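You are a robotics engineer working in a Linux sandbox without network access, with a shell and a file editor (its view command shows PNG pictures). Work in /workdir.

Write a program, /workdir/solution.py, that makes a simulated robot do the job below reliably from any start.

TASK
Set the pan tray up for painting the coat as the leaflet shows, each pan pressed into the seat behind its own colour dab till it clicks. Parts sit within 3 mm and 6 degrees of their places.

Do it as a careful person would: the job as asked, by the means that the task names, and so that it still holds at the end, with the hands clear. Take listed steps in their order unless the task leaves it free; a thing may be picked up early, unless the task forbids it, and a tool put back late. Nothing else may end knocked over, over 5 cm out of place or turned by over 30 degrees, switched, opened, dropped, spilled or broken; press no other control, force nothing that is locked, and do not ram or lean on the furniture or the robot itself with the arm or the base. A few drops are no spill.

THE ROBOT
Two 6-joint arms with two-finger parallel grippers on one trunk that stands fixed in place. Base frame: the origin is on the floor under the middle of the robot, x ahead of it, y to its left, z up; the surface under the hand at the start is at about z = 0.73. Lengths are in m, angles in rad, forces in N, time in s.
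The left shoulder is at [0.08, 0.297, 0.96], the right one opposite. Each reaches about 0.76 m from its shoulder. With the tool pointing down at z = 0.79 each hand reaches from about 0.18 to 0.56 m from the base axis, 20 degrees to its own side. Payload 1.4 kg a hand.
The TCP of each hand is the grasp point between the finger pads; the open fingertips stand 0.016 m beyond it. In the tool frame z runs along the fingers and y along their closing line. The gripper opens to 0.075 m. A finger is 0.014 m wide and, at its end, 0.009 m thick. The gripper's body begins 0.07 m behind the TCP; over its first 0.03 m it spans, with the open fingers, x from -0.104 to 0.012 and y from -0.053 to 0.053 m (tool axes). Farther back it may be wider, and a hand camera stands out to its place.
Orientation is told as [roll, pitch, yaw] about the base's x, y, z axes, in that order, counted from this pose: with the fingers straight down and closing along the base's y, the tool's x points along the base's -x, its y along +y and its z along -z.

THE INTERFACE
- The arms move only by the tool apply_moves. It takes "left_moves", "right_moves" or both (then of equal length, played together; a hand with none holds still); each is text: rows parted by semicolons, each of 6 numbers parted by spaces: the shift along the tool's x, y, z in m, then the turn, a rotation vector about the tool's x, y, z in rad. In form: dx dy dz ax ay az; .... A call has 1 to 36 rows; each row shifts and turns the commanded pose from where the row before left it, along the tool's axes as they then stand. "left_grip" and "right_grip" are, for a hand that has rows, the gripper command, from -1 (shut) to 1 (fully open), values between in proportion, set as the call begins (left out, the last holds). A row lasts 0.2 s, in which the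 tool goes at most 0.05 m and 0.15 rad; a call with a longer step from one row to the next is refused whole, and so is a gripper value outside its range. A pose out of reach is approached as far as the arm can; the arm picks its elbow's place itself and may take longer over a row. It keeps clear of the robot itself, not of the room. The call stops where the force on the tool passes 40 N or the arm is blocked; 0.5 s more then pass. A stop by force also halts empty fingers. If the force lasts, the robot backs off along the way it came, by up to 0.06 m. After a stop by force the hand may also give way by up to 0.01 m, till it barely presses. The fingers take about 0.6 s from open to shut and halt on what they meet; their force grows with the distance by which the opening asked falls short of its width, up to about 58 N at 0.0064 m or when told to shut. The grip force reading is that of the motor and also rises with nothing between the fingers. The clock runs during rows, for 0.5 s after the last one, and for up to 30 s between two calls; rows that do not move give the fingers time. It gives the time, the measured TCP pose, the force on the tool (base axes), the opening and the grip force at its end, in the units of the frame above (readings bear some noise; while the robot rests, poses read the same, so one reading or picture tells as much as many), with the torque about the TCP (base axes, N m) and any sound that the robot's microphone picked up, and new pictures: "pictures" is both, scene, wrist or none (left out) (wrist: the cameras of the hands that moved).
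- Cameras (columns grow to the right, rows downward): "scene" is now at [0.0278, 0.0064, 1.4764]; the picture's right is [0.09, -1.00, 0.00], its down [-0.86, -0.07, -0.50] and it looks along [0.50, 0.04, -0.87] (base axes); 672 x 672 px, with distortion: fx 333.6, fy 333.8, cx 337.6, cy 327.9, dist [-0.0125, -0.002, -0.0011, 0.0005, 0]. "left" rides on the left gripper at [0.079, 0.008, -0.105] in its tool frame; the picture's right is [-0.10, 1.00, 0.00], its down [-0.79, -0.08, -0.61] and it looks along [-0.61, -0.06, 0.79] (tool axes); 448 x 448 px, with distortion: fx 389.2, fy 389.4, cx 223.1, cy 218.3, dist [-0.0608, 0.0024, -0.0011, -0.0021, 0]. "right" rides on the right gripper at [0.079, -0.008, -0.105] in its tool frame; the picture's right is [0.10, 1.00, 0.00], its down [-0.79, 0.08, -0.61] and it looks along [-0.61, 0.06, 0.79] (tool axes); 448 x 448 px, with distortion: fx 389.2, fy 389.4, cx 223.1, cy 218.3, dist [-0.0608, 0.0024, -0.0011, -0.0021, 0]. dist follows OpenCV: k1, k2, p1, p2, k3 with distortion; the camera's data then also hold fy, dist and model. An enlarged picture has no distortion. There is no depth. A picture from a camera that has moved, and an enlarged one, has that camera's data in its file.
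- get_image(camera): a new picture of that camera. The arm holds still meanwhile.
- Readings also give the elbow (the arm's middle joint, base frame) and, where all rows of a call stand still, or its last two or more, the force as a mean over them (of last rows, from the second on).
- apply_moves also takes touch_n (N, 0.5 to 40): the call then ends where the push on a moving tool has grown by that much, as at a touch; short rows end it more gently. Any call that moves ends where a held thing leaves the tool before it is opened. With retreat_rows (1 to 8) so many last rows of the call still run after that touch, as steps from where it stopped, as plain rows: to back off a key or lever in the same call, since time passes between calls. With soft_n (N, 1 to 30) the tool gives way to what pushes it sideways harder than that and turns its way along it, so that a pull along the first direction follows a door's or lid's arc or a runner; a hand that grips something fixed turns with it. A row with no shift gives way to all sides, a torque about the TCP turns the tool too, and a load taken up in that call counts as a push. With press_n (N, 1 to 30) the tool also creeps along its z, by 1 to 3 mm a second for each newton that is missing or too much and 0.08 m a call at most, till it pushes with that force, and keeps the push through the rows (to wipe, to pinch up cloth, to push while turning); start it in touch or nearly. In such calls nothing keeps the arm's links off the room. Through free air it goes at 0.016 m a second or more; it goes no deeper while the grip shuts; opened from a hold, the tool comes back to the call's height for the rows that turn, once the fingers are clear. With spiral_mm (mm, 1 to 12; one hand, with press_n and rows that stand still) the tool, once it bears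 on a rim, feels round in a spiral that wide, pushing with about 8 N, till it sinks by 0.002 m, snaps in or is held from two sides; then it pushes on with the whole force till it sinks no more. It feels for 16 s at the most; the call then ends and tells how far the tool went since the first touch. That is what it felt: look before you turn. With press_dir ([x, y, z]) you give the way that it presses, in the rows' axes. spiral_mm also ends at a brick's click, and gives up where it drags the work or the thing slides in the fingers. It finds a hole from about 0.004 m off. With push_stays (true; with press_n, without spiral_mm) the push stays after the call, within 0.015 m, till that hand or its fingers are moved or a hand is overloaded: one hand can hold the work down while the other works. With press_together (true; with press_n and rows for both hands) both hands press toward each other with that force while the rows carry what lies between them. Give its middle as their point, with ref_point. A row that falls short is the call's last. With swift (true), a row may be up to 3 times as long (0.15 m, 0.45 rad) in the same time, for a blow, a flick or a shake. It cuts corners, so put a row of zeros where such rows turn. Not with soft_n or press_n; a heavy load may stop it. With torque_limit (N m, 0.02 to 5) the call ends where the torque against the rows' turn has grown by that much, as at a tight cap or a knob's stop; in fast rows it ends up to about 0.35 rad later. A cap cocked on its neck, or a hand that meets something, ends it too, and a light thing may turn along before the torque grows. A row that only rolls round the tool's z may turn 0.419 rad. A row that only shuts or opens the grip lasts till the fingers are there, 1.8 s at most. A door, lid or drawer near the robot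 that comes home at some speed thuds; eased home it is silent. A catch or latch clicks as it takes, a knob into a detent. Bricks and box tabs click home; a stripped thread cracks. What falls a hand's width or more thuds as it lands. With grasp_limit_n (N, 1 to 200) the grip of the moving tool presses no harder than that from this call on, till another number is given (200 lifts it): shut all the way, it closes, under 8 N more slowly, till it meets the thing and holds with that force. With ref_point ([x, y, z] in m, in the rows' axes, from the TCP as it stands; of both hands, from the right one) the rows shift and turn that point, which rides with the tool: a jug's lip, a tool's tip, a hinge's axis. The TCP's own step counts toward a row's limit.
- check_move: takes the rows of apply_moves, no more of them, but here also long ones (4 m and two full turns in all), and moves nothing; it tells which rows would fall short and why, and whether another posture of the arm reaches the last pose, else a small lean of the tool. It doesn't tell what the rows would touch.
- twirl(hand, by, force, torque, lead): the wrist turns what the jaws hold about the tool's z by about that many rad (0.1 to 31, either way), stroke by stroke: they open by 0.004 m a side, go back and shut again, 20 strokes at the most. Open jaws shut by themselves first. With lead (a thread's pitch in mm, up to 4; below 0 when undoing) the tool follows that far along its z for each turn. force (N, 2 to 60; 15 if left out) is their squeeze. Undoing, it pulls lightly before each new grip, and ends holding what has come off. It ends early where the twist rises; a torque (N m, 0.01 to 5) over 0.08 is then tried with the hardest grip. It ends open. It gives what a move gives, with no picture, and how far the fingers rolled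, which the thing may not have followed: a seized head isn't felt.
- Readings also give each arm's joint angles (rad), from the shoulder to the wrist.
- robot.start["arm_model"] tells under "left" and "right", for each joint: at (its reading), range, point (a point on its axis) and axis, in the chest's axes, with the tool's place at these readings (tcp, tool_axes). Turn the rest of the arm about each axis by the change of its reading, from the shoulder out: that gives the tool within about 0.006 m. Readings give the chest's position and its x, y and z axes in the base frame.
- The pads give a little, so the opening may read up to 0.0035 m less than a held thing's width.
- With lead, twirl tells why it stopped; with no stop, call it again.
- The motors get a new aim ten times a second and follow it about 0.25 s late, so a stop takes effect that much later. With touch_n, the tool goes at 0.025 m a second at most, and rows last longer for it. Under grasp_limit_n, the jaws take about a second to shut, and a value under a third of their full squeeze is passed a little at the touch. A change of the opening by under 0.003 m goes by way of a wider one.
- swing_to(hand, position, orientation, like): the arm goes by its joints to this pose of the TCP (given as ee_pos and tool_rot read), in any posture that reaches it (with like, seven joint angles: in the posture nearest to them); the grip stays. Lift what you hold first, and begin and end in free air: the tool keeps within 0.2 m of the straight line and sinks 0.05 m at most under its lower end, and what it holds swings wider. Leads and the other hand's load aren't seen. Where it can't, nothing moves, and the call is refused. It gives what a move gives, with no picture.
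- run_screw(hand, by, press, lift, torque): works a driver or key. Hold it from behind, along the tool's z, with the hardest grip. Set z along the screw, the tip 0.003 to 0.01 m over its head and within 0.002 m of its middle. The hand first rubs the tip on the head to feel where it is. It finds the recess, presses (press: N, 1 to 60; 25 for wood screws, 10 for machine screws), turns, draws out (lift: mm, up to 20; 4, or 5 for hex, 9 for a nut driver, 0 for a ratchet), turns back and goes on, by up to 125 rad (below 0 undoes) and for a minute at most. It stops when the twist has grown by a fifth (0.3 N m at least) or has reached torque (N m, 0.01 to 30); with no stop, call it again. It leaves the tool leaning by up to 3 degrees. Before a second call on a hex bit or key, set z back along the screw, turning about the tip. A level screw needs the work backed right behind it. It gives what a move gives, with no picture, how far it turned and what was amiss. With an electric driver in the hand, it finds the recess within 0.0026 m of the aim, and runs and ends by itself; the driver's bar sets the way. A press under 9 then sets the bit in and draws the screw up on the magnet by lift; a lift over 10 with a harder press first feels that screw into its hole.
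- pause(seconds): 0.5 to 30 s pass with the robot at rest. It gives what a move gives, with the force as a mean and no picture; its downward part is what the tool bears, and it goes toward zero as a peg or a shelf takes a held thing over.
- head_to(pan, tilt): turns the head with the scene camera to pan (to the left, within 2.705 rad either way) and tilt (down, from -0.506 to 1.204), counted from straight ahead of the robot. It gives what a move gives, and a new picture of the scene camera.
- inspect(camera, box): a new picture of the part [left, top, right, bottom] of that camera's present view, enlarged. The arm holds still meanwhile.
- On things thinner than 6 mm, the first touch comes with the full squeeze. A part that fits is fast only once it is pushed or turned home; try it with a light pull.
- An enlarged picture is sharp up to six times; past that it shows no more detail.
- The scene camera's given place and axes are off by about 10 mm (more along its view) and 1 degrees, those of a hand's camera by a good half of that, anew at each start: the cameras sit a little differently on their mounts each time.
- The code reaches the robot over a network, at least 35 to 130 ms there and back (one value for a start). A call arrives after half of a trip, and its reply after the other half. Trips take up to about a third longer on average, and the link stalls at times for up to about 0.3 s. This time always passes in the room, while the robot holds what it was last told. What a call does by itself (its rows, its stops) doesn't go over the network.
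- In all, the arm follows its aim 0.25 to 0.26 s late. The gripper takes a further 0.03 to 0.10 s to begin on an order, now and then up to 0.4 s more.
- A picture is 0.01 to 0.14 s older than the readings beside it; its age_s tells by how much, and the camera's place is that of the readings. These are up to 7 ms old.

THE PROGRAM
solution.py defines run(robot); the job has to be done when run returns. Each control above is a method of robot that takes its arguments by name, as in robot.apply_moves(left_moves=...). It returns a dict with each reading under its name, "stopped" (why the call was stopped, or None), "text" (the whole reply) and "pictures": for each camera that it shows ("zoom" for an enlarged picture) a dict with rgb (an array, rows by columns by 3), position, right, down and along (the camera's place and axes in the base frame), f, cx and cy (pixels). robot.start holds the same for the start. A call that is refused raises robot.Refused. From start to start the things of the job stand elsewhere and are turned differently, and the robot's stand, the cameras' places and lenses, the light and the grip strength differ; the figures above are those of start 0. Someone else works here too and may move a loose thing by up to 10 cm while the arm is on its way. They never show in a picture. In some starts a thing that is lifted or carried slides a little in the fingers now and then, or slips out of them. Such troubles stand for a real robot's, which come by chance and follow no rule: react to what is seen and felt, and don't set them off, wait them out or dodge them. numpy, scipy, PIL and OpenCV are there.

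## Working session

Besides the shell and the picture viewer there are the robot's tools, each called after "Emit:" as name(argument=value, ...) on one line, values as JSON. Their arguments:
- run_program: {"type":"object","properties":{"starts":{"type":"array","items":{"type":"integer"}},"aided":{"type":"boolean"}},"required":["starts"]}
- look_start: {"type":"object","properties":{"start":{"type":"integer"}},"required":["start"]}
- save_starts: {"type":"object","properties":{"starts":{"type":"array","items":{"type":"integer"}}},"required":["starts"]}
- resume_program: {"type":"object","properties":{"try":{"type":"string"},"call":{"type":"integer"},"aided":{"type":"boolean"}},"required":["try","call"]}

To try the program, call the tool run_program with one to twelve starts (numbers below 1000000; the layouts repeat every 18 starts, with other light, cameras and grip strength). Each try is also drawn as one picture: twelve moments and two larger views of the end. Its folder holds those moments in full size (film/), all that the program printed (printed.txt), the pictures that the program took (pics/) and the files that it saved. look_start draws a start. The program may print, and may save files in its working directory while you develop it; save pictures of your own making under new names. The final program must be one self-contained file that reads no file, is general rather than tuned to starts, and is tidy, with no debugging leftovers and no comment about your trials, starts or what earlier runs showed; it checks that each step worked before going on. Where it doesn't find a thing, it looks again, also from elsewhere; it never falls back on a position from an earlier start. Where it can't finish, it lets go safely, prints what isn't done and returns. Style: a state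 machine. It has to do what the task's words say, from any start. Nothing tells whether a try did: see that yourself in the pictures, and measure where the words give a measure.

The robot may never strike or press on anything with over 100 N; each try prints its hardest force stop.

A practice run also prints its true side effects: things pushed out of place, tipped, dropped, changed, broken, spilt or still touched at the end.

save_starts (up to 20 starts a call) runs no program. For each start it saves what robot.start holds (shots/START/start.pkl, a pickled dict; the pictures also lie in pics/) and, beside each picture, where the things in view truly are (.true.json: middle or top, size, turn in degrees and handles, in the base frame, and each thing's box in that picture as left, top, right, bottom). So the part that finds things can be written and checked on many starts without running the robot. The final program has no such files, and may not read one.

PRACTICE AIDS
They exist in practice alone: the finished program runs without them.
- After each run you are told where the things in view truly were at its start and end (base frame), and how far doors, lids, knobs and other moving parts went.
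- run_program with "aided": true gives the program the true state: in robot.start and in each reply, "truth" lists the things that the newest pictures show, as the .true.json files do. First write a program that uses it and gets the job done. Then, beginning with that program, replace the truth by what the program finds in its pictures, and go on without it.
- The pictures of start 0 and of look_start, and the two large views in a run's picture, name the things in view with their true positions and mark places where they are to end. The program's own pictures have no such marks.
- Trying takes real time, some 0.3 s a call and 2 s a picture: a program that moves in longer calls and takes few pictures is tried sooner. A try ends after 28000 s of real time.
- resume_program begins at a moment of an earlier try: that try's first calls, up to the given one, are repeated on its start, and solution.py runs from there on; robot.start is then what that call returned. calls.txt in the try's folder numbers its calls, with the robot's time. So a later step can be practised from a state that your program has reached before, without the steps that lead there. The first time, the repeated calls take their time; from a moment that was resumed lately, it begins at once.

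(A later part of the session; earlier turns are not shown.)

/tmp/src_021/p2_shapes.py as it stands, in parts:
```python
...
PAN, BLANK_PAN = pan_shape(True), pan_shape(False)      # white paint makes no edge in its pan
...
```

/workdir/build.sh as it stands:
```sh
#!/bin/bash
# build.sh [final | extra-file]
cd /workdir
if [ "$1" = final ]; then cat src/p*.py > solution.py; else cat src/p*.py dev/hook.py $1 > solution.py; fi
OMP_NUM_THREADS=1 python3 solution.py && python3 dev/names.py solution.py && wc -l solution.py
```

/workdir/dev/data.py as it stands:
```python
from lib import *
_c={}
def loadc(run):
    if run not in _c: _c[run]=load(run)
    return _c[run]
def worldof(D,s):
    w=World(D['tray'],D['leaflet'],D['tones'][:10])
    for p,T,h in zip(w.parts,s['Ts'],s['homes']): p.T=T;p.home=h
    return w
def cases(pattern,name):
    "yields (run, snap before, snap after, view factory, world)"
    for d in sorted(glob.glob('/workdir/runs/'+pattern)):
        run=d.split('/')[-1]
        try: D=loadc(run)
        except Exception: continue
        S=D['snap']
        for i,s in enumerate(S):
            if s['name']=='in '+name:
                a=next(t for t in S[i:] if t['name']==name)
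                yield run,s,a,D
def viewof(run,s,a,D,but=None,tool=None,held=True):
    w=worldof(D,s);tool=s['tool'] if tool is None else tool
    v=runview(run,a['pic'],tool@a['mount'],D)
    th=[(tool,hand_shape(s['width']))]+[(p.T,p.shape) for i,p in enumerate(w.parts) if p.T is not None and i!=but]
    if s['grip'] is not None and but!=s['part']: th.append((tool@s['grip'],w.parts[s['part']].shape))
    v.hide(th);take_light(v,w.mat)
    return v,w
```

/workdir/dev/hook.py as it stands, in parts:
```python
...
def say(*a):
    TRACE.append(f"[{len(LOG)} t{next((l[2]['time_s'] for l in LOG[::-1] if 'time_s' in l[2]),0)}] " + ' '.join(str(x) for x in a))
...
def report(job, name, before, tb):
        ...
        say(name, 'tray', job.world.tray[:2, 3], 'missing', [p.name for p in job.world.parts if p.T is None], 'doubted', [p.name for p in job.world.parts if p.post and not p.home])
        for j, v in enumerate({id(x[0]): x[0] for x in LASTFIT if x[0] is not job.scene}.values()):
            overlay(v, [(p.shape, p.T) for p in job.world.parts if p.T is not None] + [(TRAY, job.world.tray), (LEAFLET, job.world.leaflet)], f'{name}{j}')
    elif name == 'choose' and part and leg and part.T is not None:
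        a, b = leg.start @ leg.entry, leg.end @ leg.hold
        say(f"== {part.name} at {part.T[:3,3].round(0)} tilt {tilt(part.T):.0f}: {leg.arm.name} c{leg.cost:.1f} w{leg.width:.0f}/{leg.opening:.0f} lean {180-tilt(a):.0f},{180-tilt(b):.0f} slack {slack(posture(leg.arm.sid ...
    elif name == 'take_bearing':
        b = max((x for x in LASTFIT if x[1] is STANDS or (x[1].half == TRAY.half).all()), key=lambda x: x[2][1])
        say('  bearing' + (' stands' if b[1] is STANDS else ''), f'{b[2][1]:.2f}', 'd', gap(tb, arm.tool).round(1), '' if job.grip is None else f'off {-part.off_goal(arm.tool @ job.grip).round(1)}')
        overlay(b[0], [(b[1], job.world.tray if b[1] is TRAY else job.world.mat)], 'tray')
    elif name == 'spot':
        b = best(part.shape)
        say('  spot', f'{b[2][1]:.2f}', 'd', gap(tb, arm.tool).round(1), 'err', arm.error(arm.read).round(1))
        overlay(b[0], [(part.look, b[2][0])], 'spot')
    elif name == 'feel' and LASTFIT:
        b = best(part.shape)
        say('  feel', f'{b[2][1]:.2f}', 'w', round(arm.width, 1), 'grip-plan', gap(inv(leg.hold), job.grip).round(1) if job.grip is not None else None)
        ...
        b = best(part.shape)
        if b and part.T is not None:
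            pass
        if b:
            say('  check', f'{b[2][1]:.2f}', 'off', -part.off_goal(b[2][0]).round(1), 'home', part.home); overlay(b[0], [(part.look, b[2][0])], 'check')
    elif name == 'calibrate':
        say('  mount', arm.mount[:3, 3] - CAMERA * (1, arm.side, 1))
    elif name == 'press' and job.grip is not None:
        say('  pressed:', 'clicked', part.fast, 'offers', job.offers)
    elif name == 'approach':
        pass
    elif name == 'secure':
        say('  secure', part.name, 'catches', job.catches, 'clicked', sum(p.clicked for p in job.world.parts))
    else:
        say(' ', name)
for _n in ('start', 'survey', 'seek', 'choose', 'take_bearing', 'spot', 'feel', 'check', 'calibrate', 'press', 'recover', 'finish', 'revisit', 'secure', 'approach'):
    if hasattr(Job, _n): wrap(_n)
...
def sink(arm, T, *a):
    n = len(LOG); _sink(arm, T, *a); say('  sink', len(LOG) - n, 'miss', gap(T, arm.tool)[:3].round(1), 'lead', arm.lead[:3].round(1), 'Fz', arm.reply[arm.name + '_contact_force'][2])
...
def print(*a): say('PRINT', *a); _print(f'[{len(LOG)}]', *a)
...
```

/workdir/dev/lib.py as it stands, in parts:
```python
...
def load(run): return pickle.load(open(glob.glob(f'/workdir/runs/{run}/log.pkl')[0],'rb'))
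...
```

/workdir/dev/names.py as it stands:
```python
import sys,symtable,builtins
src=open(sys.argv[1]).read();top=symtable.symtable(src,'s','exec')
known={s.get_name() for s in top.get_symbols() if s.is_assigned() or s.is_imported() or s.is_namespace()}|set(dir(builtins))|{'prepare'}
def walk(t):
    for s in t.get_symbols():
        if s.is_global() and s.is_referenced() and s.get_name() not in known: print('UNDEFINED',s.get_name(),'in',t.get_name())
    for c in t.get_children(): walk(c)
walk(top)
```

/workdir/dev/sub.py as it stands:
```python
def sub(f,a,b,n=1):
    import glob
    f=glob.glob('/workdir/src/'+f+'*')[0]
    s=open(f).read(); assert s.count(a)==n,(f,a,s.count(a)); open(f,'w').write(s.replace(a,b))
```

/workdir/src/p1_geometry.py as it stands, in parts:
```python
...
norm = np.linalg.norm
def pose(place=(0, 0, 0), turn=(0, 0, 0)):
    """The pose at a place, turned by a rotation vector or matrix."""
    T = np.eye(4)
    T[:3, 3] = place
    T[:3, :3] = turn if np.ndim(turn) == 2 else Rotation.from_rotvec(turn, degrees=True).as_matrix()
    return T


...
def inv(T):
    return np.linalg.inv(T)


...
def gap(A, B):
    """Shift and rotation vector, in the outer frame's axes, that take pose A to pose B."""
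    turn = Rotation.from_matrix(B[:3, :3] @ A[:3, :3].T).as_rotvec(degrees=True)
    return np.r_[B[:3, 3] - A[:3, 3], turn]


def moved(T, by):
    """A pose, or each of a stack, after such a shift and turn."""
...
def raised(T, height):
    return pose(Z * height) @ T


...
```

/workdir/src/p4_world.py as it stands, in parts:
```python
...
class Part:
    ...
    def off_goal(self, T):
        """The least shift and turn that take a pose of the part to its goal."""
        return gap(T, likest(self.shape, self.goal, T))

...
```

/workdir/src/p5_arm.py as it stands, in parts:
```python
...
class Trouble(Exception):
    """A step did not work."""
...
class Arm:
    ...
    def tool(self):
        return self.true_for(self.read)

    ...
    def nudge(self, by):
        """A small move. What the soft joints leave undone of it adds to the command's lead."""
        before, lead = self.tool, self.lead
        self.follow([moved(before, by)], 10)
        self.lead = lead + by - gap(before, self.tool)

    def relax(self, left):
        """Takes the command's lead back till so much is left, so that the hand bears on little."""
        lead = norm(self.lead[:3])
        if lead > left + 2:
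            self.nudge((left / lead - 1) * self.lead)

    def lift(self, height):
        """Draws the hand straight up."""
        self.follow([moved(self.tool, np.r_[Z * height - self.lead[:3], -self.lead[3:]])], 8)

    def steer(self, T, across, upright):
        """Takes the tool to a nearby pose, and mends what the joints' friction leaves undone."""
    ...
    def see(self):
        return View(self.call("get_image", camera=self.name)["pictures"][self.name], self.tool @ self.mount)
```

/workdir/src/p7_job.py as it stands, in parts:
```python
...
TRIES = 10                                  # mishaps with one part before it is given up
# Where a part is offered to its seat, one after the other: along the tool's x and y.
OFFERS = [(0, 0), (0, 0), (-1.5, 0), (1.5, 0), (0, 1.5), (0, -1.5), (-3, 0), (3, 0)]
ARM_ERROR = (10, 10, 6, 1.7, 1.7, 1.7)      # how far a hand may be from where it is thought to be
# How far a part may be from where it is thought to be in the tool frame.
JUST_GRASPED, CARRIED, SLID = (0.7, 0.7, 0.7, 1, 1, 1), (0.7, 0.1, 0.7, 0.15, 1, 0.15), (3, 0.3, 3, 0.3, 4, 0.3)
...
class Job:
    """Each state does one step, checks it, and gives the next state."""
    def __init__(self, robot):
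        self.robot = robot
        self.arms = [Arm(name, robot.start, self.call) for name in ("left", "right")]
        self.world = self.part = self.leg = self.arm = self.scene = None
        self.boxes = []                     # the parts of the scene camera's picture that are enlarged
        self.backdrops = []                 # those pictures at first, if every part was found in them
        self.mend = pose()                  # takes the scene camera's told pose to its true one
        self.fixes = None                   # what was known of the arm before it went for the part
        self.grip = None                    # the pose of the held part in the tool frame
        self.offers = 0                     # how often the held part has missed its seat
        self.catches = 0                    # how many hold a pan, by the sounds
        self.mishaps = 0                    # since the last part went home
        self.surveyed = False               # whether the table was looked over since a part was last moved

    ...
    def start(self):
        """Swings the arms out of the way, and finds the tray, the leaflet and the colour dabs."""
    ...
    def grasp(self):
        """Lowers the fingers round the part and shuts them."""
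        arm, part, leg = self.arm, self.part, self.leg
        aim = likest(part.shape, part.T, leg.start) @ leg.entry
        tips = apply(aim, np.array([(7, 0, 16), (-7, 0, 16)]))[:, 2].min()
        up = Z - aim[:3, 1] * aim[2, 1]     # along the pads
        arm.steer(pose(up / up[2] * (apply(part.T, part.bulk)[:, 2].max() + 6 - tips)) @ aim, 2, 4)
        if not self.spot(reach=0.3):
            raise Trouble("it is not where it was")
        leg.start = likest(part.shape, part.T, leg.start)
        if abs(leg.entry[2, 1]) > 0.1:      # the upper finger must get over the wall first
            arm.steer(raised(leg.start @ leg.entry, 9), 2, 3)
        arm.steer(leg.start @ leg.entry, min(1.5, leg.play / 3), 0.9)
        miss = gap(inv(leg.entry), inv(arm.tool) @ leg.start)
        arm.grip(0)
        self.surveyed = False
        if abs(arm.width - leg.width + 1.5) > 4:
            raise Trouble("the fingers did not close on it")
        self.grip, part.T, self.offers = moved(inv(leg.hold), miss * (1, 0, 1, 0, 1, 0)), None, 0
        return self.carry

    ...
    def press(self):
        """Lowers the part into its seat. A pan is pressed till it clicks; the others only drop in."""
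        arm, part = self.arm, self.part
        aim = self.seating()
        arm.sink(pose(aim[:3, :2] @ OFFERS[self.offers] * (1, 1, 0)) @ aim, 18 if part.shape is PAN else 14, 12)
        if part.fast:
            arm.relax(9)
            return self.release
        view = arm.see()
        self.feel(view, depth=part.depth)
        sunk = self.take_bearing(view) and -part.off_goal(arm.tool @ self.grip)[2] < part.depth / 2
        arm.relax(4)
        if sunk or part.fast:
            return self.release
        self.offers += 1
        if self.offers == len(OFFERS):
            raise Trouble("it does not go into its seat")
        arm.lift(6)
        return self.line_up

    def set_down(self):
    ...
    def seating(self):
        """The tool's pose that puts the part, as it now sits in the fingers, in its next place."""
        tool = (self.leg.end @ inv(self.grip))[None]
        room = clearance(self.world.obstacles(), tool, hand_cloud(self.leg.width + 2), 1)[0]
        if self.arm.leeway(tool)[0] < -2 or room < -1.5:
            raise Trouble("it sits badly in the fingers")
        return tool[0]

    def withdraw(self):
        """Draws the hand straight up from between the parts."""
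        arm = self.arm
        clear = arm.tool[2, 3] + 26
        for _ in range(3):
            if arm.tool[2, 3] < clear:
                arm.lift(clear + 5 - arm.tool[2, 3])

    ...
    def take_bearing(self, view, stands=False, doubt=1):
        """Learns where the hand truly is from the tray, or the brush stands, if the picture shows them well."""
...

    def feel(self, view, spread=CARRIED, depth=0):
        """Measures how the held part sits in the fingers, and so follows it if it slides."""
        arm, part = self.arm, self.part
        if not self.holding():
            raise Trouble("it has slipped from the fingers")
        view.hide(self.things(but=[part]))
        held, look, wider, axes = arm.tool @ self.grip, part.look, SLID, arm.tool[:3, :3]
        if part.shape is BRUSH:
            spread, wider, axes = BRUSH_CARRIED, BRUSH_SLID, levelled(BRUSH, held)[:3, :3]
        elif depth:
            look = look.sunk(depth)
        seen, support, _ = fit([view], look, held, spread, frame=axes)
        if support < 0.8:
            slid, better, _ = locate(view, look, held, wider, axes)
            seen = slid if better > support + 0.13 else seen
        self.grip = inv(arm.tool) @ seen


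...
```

```bash
cd /workdir; cp -r src /tmp/src_024; cd dev; python3 - <<'EOF'
from sub import sub
sub('p7','''# Where a part is offered to its seat, one after the other: along the tool's x and y.
OFFERS = [(0, 0), (0, 0), (-1.5, 0), (1.5, 0), (0, 1.5), (0, -1.5), (-3, 0), (3, 0)]
''','''# The way along which a part that stands on the rim of its seat is slid: along the tool's x and y.
SWEEP = [(0, 0), (-1.5, 0), (1.5, 0), (0, 1), (0, -1), (-2, 0), (-4, 0), (-1, 0), (2, 0), (4, 0), (0, 0)]
''')
sub('p7','''        self.offers = 0                     # how often the held part has missed its seat
''','''        self.eased = False                  # whether the held part has been slid into its seat
''')
sub('p7','''part.T, self.offers = moved(inv(leg.hold), miss * (1, 0, 1, 0, 1, 0)), None, 0''','''part.T, self.eased = moved(inv(leg.hold), miss * (1, 0, 1, 0, 1, 0)), None, False''')
sub('p7','''        arm, part, leg = self.arm, self.part, self.leg
        for _ in range(5):
            view = arm.see()
            self.feel(view)
            if not self.take_bearing(view) and not self.take_bearing(view, doubt=1.6):
                raise Trouble("the hand's camera does not make out the tray")
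            miss = gap(arm.tool @ self.grip, raised(leg.end, part.depth + 5))
            if norm(miss[:2]) < 2.5 and abs(miss[2]) < 4.5 and norm(miss[3:]) < 2.5:
                break
''','''        arm, part = self.arm, self.part
        for _ in range(5):
            off = self.off_seat()
            if norm(off[:2]) < 2.5 and abs(off[2] - part.depth - 5) < 4.5 and norm(off[3:]) < 2.5:
                break
''')
sub('p7','''        aim = self.seating()
        arm.sink(pose(aim[:3, :2] @ OFFERS[self.offers] * (1, 1, 0)) @ aim, 18 if part.shape is PAN else 14, 12)
        if part.fast:
            arm.relax(9)
            return self.release
        view = arm.see()
        self.feel(view, depth=part.depth)
        sunk = self.take_bearing(view) and -part.off_goal(arm.tool @ self.grip)[2] < part.depth / 2
        arm.relax(4)
        if sunk or part.fast:
            return self.release
        self.offers += 1
        if self.offers == len(OFFERS):
            raise Trouble("it does not go into its seat")
        arm.lift(6)
        return self.line_up
''','''        arm.sink(self.seating(), 18 if part.shape is PAN else 14, 12)
        sunk = part.fast or self.eased or self.off_seat()[2] < part.depth / 2
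        arm.relax(9 if part.fast else 4)
        return self.release if sunk or part.fast else self.ease_in

    def ease_in(self):
        """Slides the part lightly over the rim that it stands on, by pictures, till it drops into its seat."""
        arm, part = self.arm, self.part
        height = self.off_seat()[2]
        rim = arm.tool[2, 3]
        # The camera tells a part's distance poorly, but the rim's height is known.
        sight = (arm.tool @ self.grip - arm.tool @ arm.mount)[:3, 3]
        bias = sight[:2] / sight[2] * np.clip(height - part.depth, -4, 4)
        for spot in SWEEP:
            for _ in range(8):
                by = gap(arm.tool, self.seating())
                way = by[:2] + bias + arm.tool[:2, :2] @ spot
                if norm(way) < 0.5 or arm.lead[:2] @ way > 12 * norm(way):
                    break
                step = way * np.clip(0.7, 1.2 / norm(way), 2.5 / norm(way))
                arm.nudge(np.r_[step, np.clip(-5 - arm.lead[2], -2, 2), 0.5 * by[3:]])
                self.off_seat()
                if part.fast or arm.tool[2, 3] < rim - min(height, part.depth) / 2:
                    self.eased = True
                    arm.nudge(-0.7 * arm.lead * (1, 1, 0, 0, 0, 0))
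                    return self.press
        raise Trouble("it does not go into its seat")
''')
sub('p7','''    def withdraw(self):''','''    def off_seat(self):
        """The shift and turn from its seat to the held part, by a picture that shows both."""
        view = self.arm.see()
        self.feel(view)
        if not self.take_bearing(view) and not self.take_bearing(view, doubt=1.6):
            raise Trouble("the hand's camera does not make out the tray")
        return gap(self.leg.end, self.arm.tool @ self.grip)

    def withdraw(self):''')
sub('p7','''def feel(self, view, spread=CARRIED, depth=0):''','''def feel(self, view, spread=CARRIED):''')
sub('p7','''        elif depth:
            look = look.sunk(depth)
''','''        elif norm((off := part.off_goal(held))[:2]) < 3:
            look = look.sunk(min(part.depth + off[2], part.depth))
''')
EOF
sed -i "s/'clicked', part.fast, 'offers', job.offers/'clicked', part.fast, 'eased', job.eased/" hook.py
python3 - <<'EOF'
s=open('/workdir/dev/hook.py').read()
s=s.replace("""    elif name == 'approach':
        pass""","""    elif name == 'approach':
        pass
    elif name == 'ease_in':
        say('  eased:', job.eased, 'lead', arm.lead[:3].round(1))""").replace("'secure', 'approach')","'secure', 'approach', 'ease_in')")
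s=s.replace("""f'off {-part.off_goal(arm.tool @ job.grip).round(1)}')""","""f'off {-part.off_goal(arm.tool @ job.grip).round(1)} lead {arm.lead[:3].round(1)}')""")
open('/workdir/dev/hook.py','w').write(s)
EOF
cat > x8.py <<'EOF'
def prepare(job):
    # a few parts, each first offered beside its seat
    f=Job.choose
    def g(j):
        for i,p in enumerate(j.world.parts):
            if i not in (3,4,10,11,12,13): p.tries=99
        return f(j)
    Job.choose=g
    rnd=np.random.default_rng(int(1e4*job.robot.start['right_ee_pos'][0]))
    pr=Job.press; se=Job.seating; shift=[np.zeros(3)]
    Job.seating=lambda j: pose(shift[0])@se(j)
    def p(j):
        if not j.eased:
            a=rnd.uniform(0,6.28); shift[0]=np.array([np.cos(a),np.sin(a),0])*(3.5 if j.part.shape is PAN else 2.5)
            j.arm.steer(raised(j.seating(),j.part.depth+4),1,3)
        try: return pr(j)
        finally: shift[0]=np.zeros(3)
    Job.press=p
    fin=Job.finish
    def fin2(j):
        for p in j.world.parts: p.home=p.home or p.tries==99
        return fin(j)
    Job.finish=fin2
EOF
cd ..; ./build.sh dev/x8.py
```

```text
1967 solution.py
```

Emit:
run_program(starts=[13,12,11,14,2,17], aided=true)

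```text
start 13: the program ran to its end; ended at 583 s after 346 calls; force stops 0; side effects: none; picture: runs/025_start13/film.png
truly, at the start (base frame, m): steel dipper middle [0.397, -0.154, 0.753], turned -24.0 degrees; steel dipper middle [0.209, -0.164, 0.75], turned -55.0 degrees; mixing dish middle [0.503, -0.32, 0.739], turned -2.0 degrees; black brush rest middle [0.39, -0.29, 0.747], turned 10.0 degrees; blue sable brush middle [0.276, -0.172, 0.751], turned 180.0 degrees; yellow sable brush middle [0.336, -0.172, 0.751], turned 180.0 degrees; olive green pan middle [0.27, 0.385, 0.745], turned -90.0 degrees; ultramarine blue pan middle [0.27, 0.327, 0.745], turned -90.0 degrees; lemon yellow pan middle [0.27, 0.269, 0.745], turned -90.0 degrees; crimson red pan middle [0.345, 0.385, 0.745], turned -90.0 degrees; chestnut orange pan middle [0.345, 0.327, 0.745], turned -90.0 degrees; rose pink pan middle [0.33, 0.267, 0.745], turned -99.0 degrees; white pan middle [0.42, 0.385, 0.745], turned -90.0 degrees; black pan middle [0.431, 0.327, 0.745], turned -159.0 degrees; violet pan middle [0.42, 0.269, 0.745], turned -90.0 degrees; umber brown pan middle [0.488, 0.392, 0.745], turned -138.0 degrees
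truly, at the end (base frame, m): steel dipper middle [0.469, -0.018, 0.764], turned -174.0 degrees; steel dipper middle [0.408, -0.018, 0.764], turned -137.0 degrees; mixing dish middle [0.34, -0.019, 0.758], turned -163.0 degrees; black brush rest middle [0.336, 0.133, 0.761], turned 90.0 degrees; blue sable brush middle [0.276, -0.172, 0.751], turned -180.0 degrees; yellow sable brush middle [0.336, -0.172, 0.751], turned -180.0 degrees; olive green pan middle [0.27, 0.385, 0.745], turned -90.0 degrees; ultramarine blue pan middle [0.27, 0.327, 0.745], turned -90.0 degrees; lemon yellow pan middle [0.27, 0.269, 0.745], turned -90.0 degrees; crimson red pan middle [0.468, 0.077, 0.756], turned 90.0 degrees; chestnut orange pan middle [0.345, 0.327, 0.745], turned -90.0 degrees; rose pink pan middle [0.468, 0.04, 0.756], turned 90.0 degrees; white pan middle [0.42, 0.385, 0.745], turned -90.0 degrees; black pan middle [0.431, 0.327, 0.745], turned -159.0 degrees; violet pan middle [0.42, 0.269, 0.745], turned -90.0 degrees; umber brown pan middle [0.488, 0.392, 0.745], turned -138.0 degrees
[167] front dipper: the right hand does not get to its aim
real 912 cpu 196 calls 346 catches 2 pops 0

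start 12: the program ran to its end; ended at 413 s after 269 calls; force stops 0; side effects: none; picture: runs/025_start12/film.png
truly, at the start (base frame, m): steel dipper middle [0.459, -0.219, 0.753], turned -73.0 degrees; mixing dish middle [0.389, -0.334, 0.744], turned 60.0 degrees; black brush rest middle [0.258, -0.35, 0.742], turned -137.0 degrees; blue sable brush middle [0.226, -0.222, 0.751], turned 180.0 degrees; yellow sable brush middle [0.286, -0.222, 0.751], turned 180.0 degrees; olive green pan middle [0.22, 0.335, 0.745], turned -90.0 degrees; ultramarine blue pan middle [0.22, 0.277, 0.745], turned -90.0 degrees; lemon yellow pan middle [0.22, 0.219, 0.745], turned -90.0 degrees; crimson red pan middle [0.295, 0.335, 0.745], turned -90.0 degrees; chestnut orange pan middle [0.295, 0.277, 0.745], turned -90.0 degrees; rose pink pan middle [0.276, 0.231, 0.745], turned 47.0 degrees; white pan middle [0.37, 0.335, 0.745], turned -90.0 degrees; black pan middle [0.37, 0.277, 0.745], turned -90.0 degrees; violet pan middle [0.37, 0.219, 0.745], turned -90.0 degrees; umber brown pan middle [0.427, 0.315, 0.745], turned 135.0 degrees; pan tray middle [0.35, 0.03, 0.755], turned -90.0 degrees
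truly, at the end (base frame, m): steel dipper middle [0.418, -0.067, 0.764], turned -58.0 degrees; steel dipper middle [0.359, -0.068, 0.765], turned -108.0 degrees; mixing dish middle [0.29, -0.067, 0.758], turned 125.0 degrees; black brush rest middle [0.286, 0.083, 0.761], turned -90.0 degrees; blue sable brush middle [0.226, -0.222, 0.751], turned -180.0 degrees; yellow sable brush middle [0.286, -0.222, 0.751], turned -180.0 degrees; olive green pan middle [0.22, 0.335, 0.745], turned -90.0 degrees; ultramarine blue pan middle [0.22, 0.277, 0.745], turned -90.0 degrees; lemon yellow pan middle [0.22, 0.219, 0.745], turned -90.0 degrees; crimson red pan middle [0.418, 0.027, 0.756], turned -90.0 degrees; chestnut orange pan middle [0.295, 0.277, 0.745], turned -90.0 degrees; rose pink pan middle [0.418, -0.01, 0.756], turned -90.0 degrees; white pan middle [0.37, 0.335, 0.745], turned -90.0 degrees; black pan middle [0.37, 0.277, 0.745], turned -90.0 degrees; violet pan middle [0.37, 0.219, 0.745], turned -90.0 degrees; umber brown pan middle [0.427, 0.315, 0.745], turned 136.0 degrees
real 677 cpu 163 calls 269 catches 2 pops 0

start 11: the program ran to its end; ended at 501 s after 321 calls; force stops 0; side effects: none; picture: runs/025_start11/film.png
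truly, at the start (base frame, m): steel dipper middle [0.355, -0.067, 0.749], turned -158.0 degrees; steel dipper middle [0.356, -0.26, 0.749], turned -42.0 degrees; mixing dish middle [0.555, -0.174, 0.747], turned -150.0 degrees; blue sable brush middle [0.426, -0.222, 0.751], turned -180.0 degrees; yellow sable brush middle [0.486, -0.222, 0.751], turned -180.0 degrees; olive green pan middle [0.42, 0.335, 0.745], turned -90.0 degrees; ultramarine blue pan middle [0.415, 0.286, 0.745], turned 160.0 degrees; lemon yellow pan middle [0.402, 0.22, 0.745], turned 152.0 degrees; crimson red pan middle [0.495, 0.335, 0.745], turned -90.0 degrees; chestnut orange pan middle [0.495, 0.277, 0.745], turned -90.0 degrees; rose pink pan middle [0.495, 0.219, 0.745], turned -90.0 degrees; white pan middle [0.559, 0.355, 0.745], turned -104.0 degrees; black pan middle [0.57, 0.277, 0.745], turned -90.0 degrees; violet pan middle [0.558, 0.229, 0.745], turned -71.0 degrees; umber brown pan middle [0.645, 0.335, 0.745], turned -90.0 degrees; pan tray work mat middle [0.54, 0.03, 0.742], turned -90.0 degrees
truly, at the end (base frame, m): steel dipper middle [0.619, -0.068, 0.764], turned 106.0 degrees; steel dipper middle [0.559, -0.068, 0.764], turned -115.0 degrees; mixing dish middle [0.491, -0.067, 0.758], turned -149.0 degrees; black brush rest middle [0.486, 0.082, 0.761], turned 90.0 degrees; blue sable brush middle [0.426, -0.222, 0.751], turned -180.0 degrees; yellow sable brush middle [0.486, -0.222, 0.751], turned -180.0 degrees; olive green pan middle [0.42, 0.335, 0.745], turned -90.0 degrees; ultramarine blue pan middle [0.415, 0.286, 0.745], turned 160.0 degrees; lemon yellow pan middle [0.402, 0.22, 0.745], turned 152.0 degrees; crimson red pan middle [0.618, 0.027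, 0.756], turned -90.0 degrees; chestnut orange pan middle [0.495, 0.277, 0.745], turned -90.0 degrees; rose pink pan middle [0.618, -0.01, 0.756], turned -90.0 degrees; white pan middle [0.559, 0.355, 0.745], turned -104.0 degrees; black pan middle [0.57, 0.277, 0.745], turned -90.0 degrees; violet pan middle [0.558, 0.229, 0.745], turned -71.0 degrees; umber brown pan middle [0.645, 0.335, 0.745], turned -90.0 degrees
real 763 cpu 164 calls 321 catches 2 pops 0

start 14: the program ran to its end; ended at 656 s after 357 calls; force stops 0; side effects: none; picture: runs/025_start14/film.png
truly, at the start (base frame, m): steel dipper middle [0.368, -0.314, 0.745], turned 19.0 degrees; mixing dish middle [0.275, 0.055, 0.747], turned -51.0 degrees; black brush rest middle [0.574, -0.169, 0.75], turned -24.0 degrees; blue sable brush middle [0.326, -0.172, 0.751], turned 180.0 degrees; yellow sable brush middle [0.386, -0.172, 0.751], turned 180.0 degrees; olive green pan middle [0.32, 0.385, 0.745], turned -90.0 degrees; ultramarine blue pan middle [0.32, 0.327, 0.745], turned -90.0 degrees; lemon yellow pan middle [0.32, 0.269, 0.745], turned -90.0 degrees; crimson red pan middle [0.395, 0.385, 0.745], turned -90.0 degrees; chestnut orange pan middle [0.395, 0.327, 0.745], turned -90.0 degrees; rose pink pan middle [0.395, 0.269, 0.745], turned -90.0 degrees; white pan middle [0.47, 0.385, 0.745], turned -90.0 degrees; black pan middle [0.47, 0.327, 0.745], turned -90.0 degrees; violet pan middle [0.47, 0.269, 0.745], turned -90.0 degrees; pan tray middle [0.45, 0.08, 0.755], turned -90.0 degrees; pan tray work mat middle [0.44, 0.08, 0.742], turned -90.0 degrees
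truly, at the end (base frame, m): steel dipper middle [0.519, -0.018, 0.764], turned -101.0 degrees; steel dipper middle [0.754, -0.188, 0.745], turned -43.0 degrees; mixing dish middle [0.391, -0.018, 0.758], turned -23.0 degrees; black brush rest middle [0.386, 0.132, 0.761], turned 90.0 degrees; blue sable brush middle [0.326, -0.172, 0.751], turned 180.0 degrees; yellow sable brush middle [0.386, -0.172, 0.751], turned 180.0 degrees; olive green pan middle [0.32, 0.385, 0.745], turned -90.0 degrees; ultramarine blue pan middle [0.32, 0.327, 0.745], turned -90.0 degrees; lemon yellow pan middle [0.32, 0.269, 0.745], turned -90.0 degrees; crimson red pan middle [0.518, 0.077, 0.756], turned -90.0 degrees; chestnut orange pan middle [0.395, 0.327, 0.745], turned -90.0 degrees; rose pink pan middle [0.518, 0.04, 0.756], turned -90.0 degrees; white pan middle [0.47, 0.385, 0.745], turned -90.0 degrees; black pan middle [0.47, 0.327, 0.745], turned -90.0 degrees; violet pan middle [0.47, 0.269, 0.745], turned -90.0 degrees; umber brown pan middle [0.545, 0.385, 0.745], turned -90.0 degrees
[238] front dipper: no hand can get hold of it
[357] Not done: front dipper is not in its place.
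real 998 cpu 282 calls 357 catches 2 pops 0

start 2: the program ran to its end; ended at 545 s after 330 calls; force stops 0; side effects: none; picture: runs/025_start2/film.png
truly, at the start (base frame, m): steel dipper middle [0.495, -0.137, 0.753], turned -16.0 degrees; mixing dish middle [0.34, 0.191, 0.747], turned -50.0 degrees; black brush rest middle [0.727, -0.168, 0.742], turned -85.0 degrees; blue sable brush middle [0.376, -0.122, 0.751], turned 180.0 degrees; yellow sable brush middle [0.436, -0.122, 0.751], turned 180.0 degrees; olive green pan middle [0.37, 0.435, 0.745], turned -90.0 degrees; ultramarine blue pan middle [0.37, 0.377, 0.745], turned -90.0 degrees; lemon yellow pan middle [0.37, 0.319, 0.745], turned -90.0 degrees; crimson red pan middle [0.445, 0.435, 0.745], turned -90.0 degrees; chestnut orange pan middle [0.445, 0.377, 0.745], turned -90.0 degrees; rose pink pan middle [0.445, 0.319, 0.745], turned -90.0 degrees; white pan middle [0.52, 0.435, 0.745], turned -90.0 degrees; black pan middle [0.52, 0.377, 0.745], turned -90.0 degrees; violet pan middle [0.52, 0.319, 0.745], turned -90.0 degrees; umber brown pan middle [0.582, 0.419, 0.745], turned 150.0 degrees; pan tray work mat middle [0.49, 0.13, 0.742], turned -90.0 degrees
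truly, at the end (base frame, m): steel dipper middle [0.569, 0.032, 0.764], turned 59.0 degrees; steel dipper middle [0.509, 0.032, 0.764], turned -43.0 degrees; mixing dish middle [0.441, 0.032, 0.758], turned 172.0 degrees; black brush rest middle [0.436, 0.182, 0.761], turned 90.0 degrees; blue sable brush middle [0.376, -0.122, 0.751], turned 180.0 degrees; yellow sable brush middle [0.436, -0.122, 0.751], turned 180.0 degrees; olive green pan middle [0.37, 0.435, 0.745], turned -90.0 degrees; ultramarine blue pan middle [0.37, 0.377, 0.745], turned -90.0 degrees; lemon yellow pan middle [0.37, 0.319, 0.745], turned -90.0 degrees; crimson red pan middle [0.568, 0.127, 0.756], turned -90.0 degrees; chestnut orange pan middle [0.445, 0.377, 0.745], turned -90.0 degrees; rose pink pan middle [0.568, 0.09, 0.756], turned -90.0 degrees; white pan middle [0.52, 0.435, 0.745], turned -90.0 degrees; black pan middle [0.52, 0.377, 0.745], turned -90.0 degrees; violet pan middle [0.577, 0.298, 0.745], turned -92.0 degrees; umber brown pan middle [0.582, 0.419, 0.745], turned 150.0 degrees
real 796 cpu 171 calls 330 catches 2 pops 0

start 17: the program ran to its end; ended at 560 s after 370 calls; force stops 0; side effects: none; picture: runs/025_start17/film.png
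truly, at the start (base frame, m): steel dipper middle [0.456, -0.363, 0.753], turned 106.0 degrees; steel dipper middle [0.527, -0.332, 0.753], turned -87.0 degrees; mixing dish middle [0.665, -0.317, 0.739], turned 133.0 degrees; black brush rest middle [0.328, -0.149, 0.75], turned -167.0 degrees; blue sable brush middle [0.326, -0.272, 0.751], turned -180.0 degrees; yellow sable brush middle [0.386, -0.272, 0.751], turned -180.0 degrees; olive green pan middle [0.301, 0.269, 0.745], turned 84.0 degrees; ultramarine blue pan middle [0.32, 0.227, 0.745], turned -90.0 degrees; lemon yellow pan middle [0.32, 0.169, 0.745], turned -90.0 degrees; crimson red pan middle [0.395, 0.285, 0.745], turned -90.0 degrees; chestnut orange pan middle [0.401, 0.214, 0.745], turned 104.0 degrees; rose pink pan middle [0.395, 0.169, 0.745], turned -90.0 degrees; white pan middle [0.47, 0.285, 0.745], turned -90.0 degrees; black pan middle [0.47, 0.227, 0.745], turned -90.0 degrees; violet pan middle [0.47, 0.169, 0.745], turned -90.0 degrees; umber brown pan middle [0.545, 0.285, 0.745], turned -90.0 degrees
truly, at the end (base frame, m): steel dipper middle [0.459, -0.118, 0.764], turned -74.0 degrees; steel dipper middle [0.519, -0.118, 0.764], turned 99.0 degrees; mixing dish middle [0.39, -0.117, 0.758], turned -140.0 degrees; black brush rest middle [0.386, 0.033, 0.761], turned 90.0 degrees; blue sable brush middle [0.326, -0.272, 0.751], turned -180.0 degrees; yellow sable brush middle [0.386, -0.272, 0.751], turned -180.0 degrees; olive green pan middle [0.301, 0.269, 0.745], turned 84.0 degrees; ultramarine blue pan middle [0.32, 0.227, 0.745], turned -90.0 degrees; lemon yellow pan middle [0.32, 0.169, 0.745], turned -90.0 degrees; crimson red pan middle [0.518, -0.023,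 0.756], turned 90.0 degrees; chestnut orange pan middle [0.401, 0.214, 0.745], turned 104.0 degrees; rose pink pan middle [0.518, -0.06, 0.756], turned -90.0 degrees; white pan middle [0.47, 0.285, 0.745], turned -90.0 degrees; black pan middle [0.47, 0.227, 0.745], turned -90.0 degrees; violet pan middle [0.47, 0.169, 0.745], turned -90.0 degrees; umber brown pan middle [0.545, 0.285, 0.745], turned -90.0 degrees
real 855 cpu 166 calls 370 catches 2 pops 0
```

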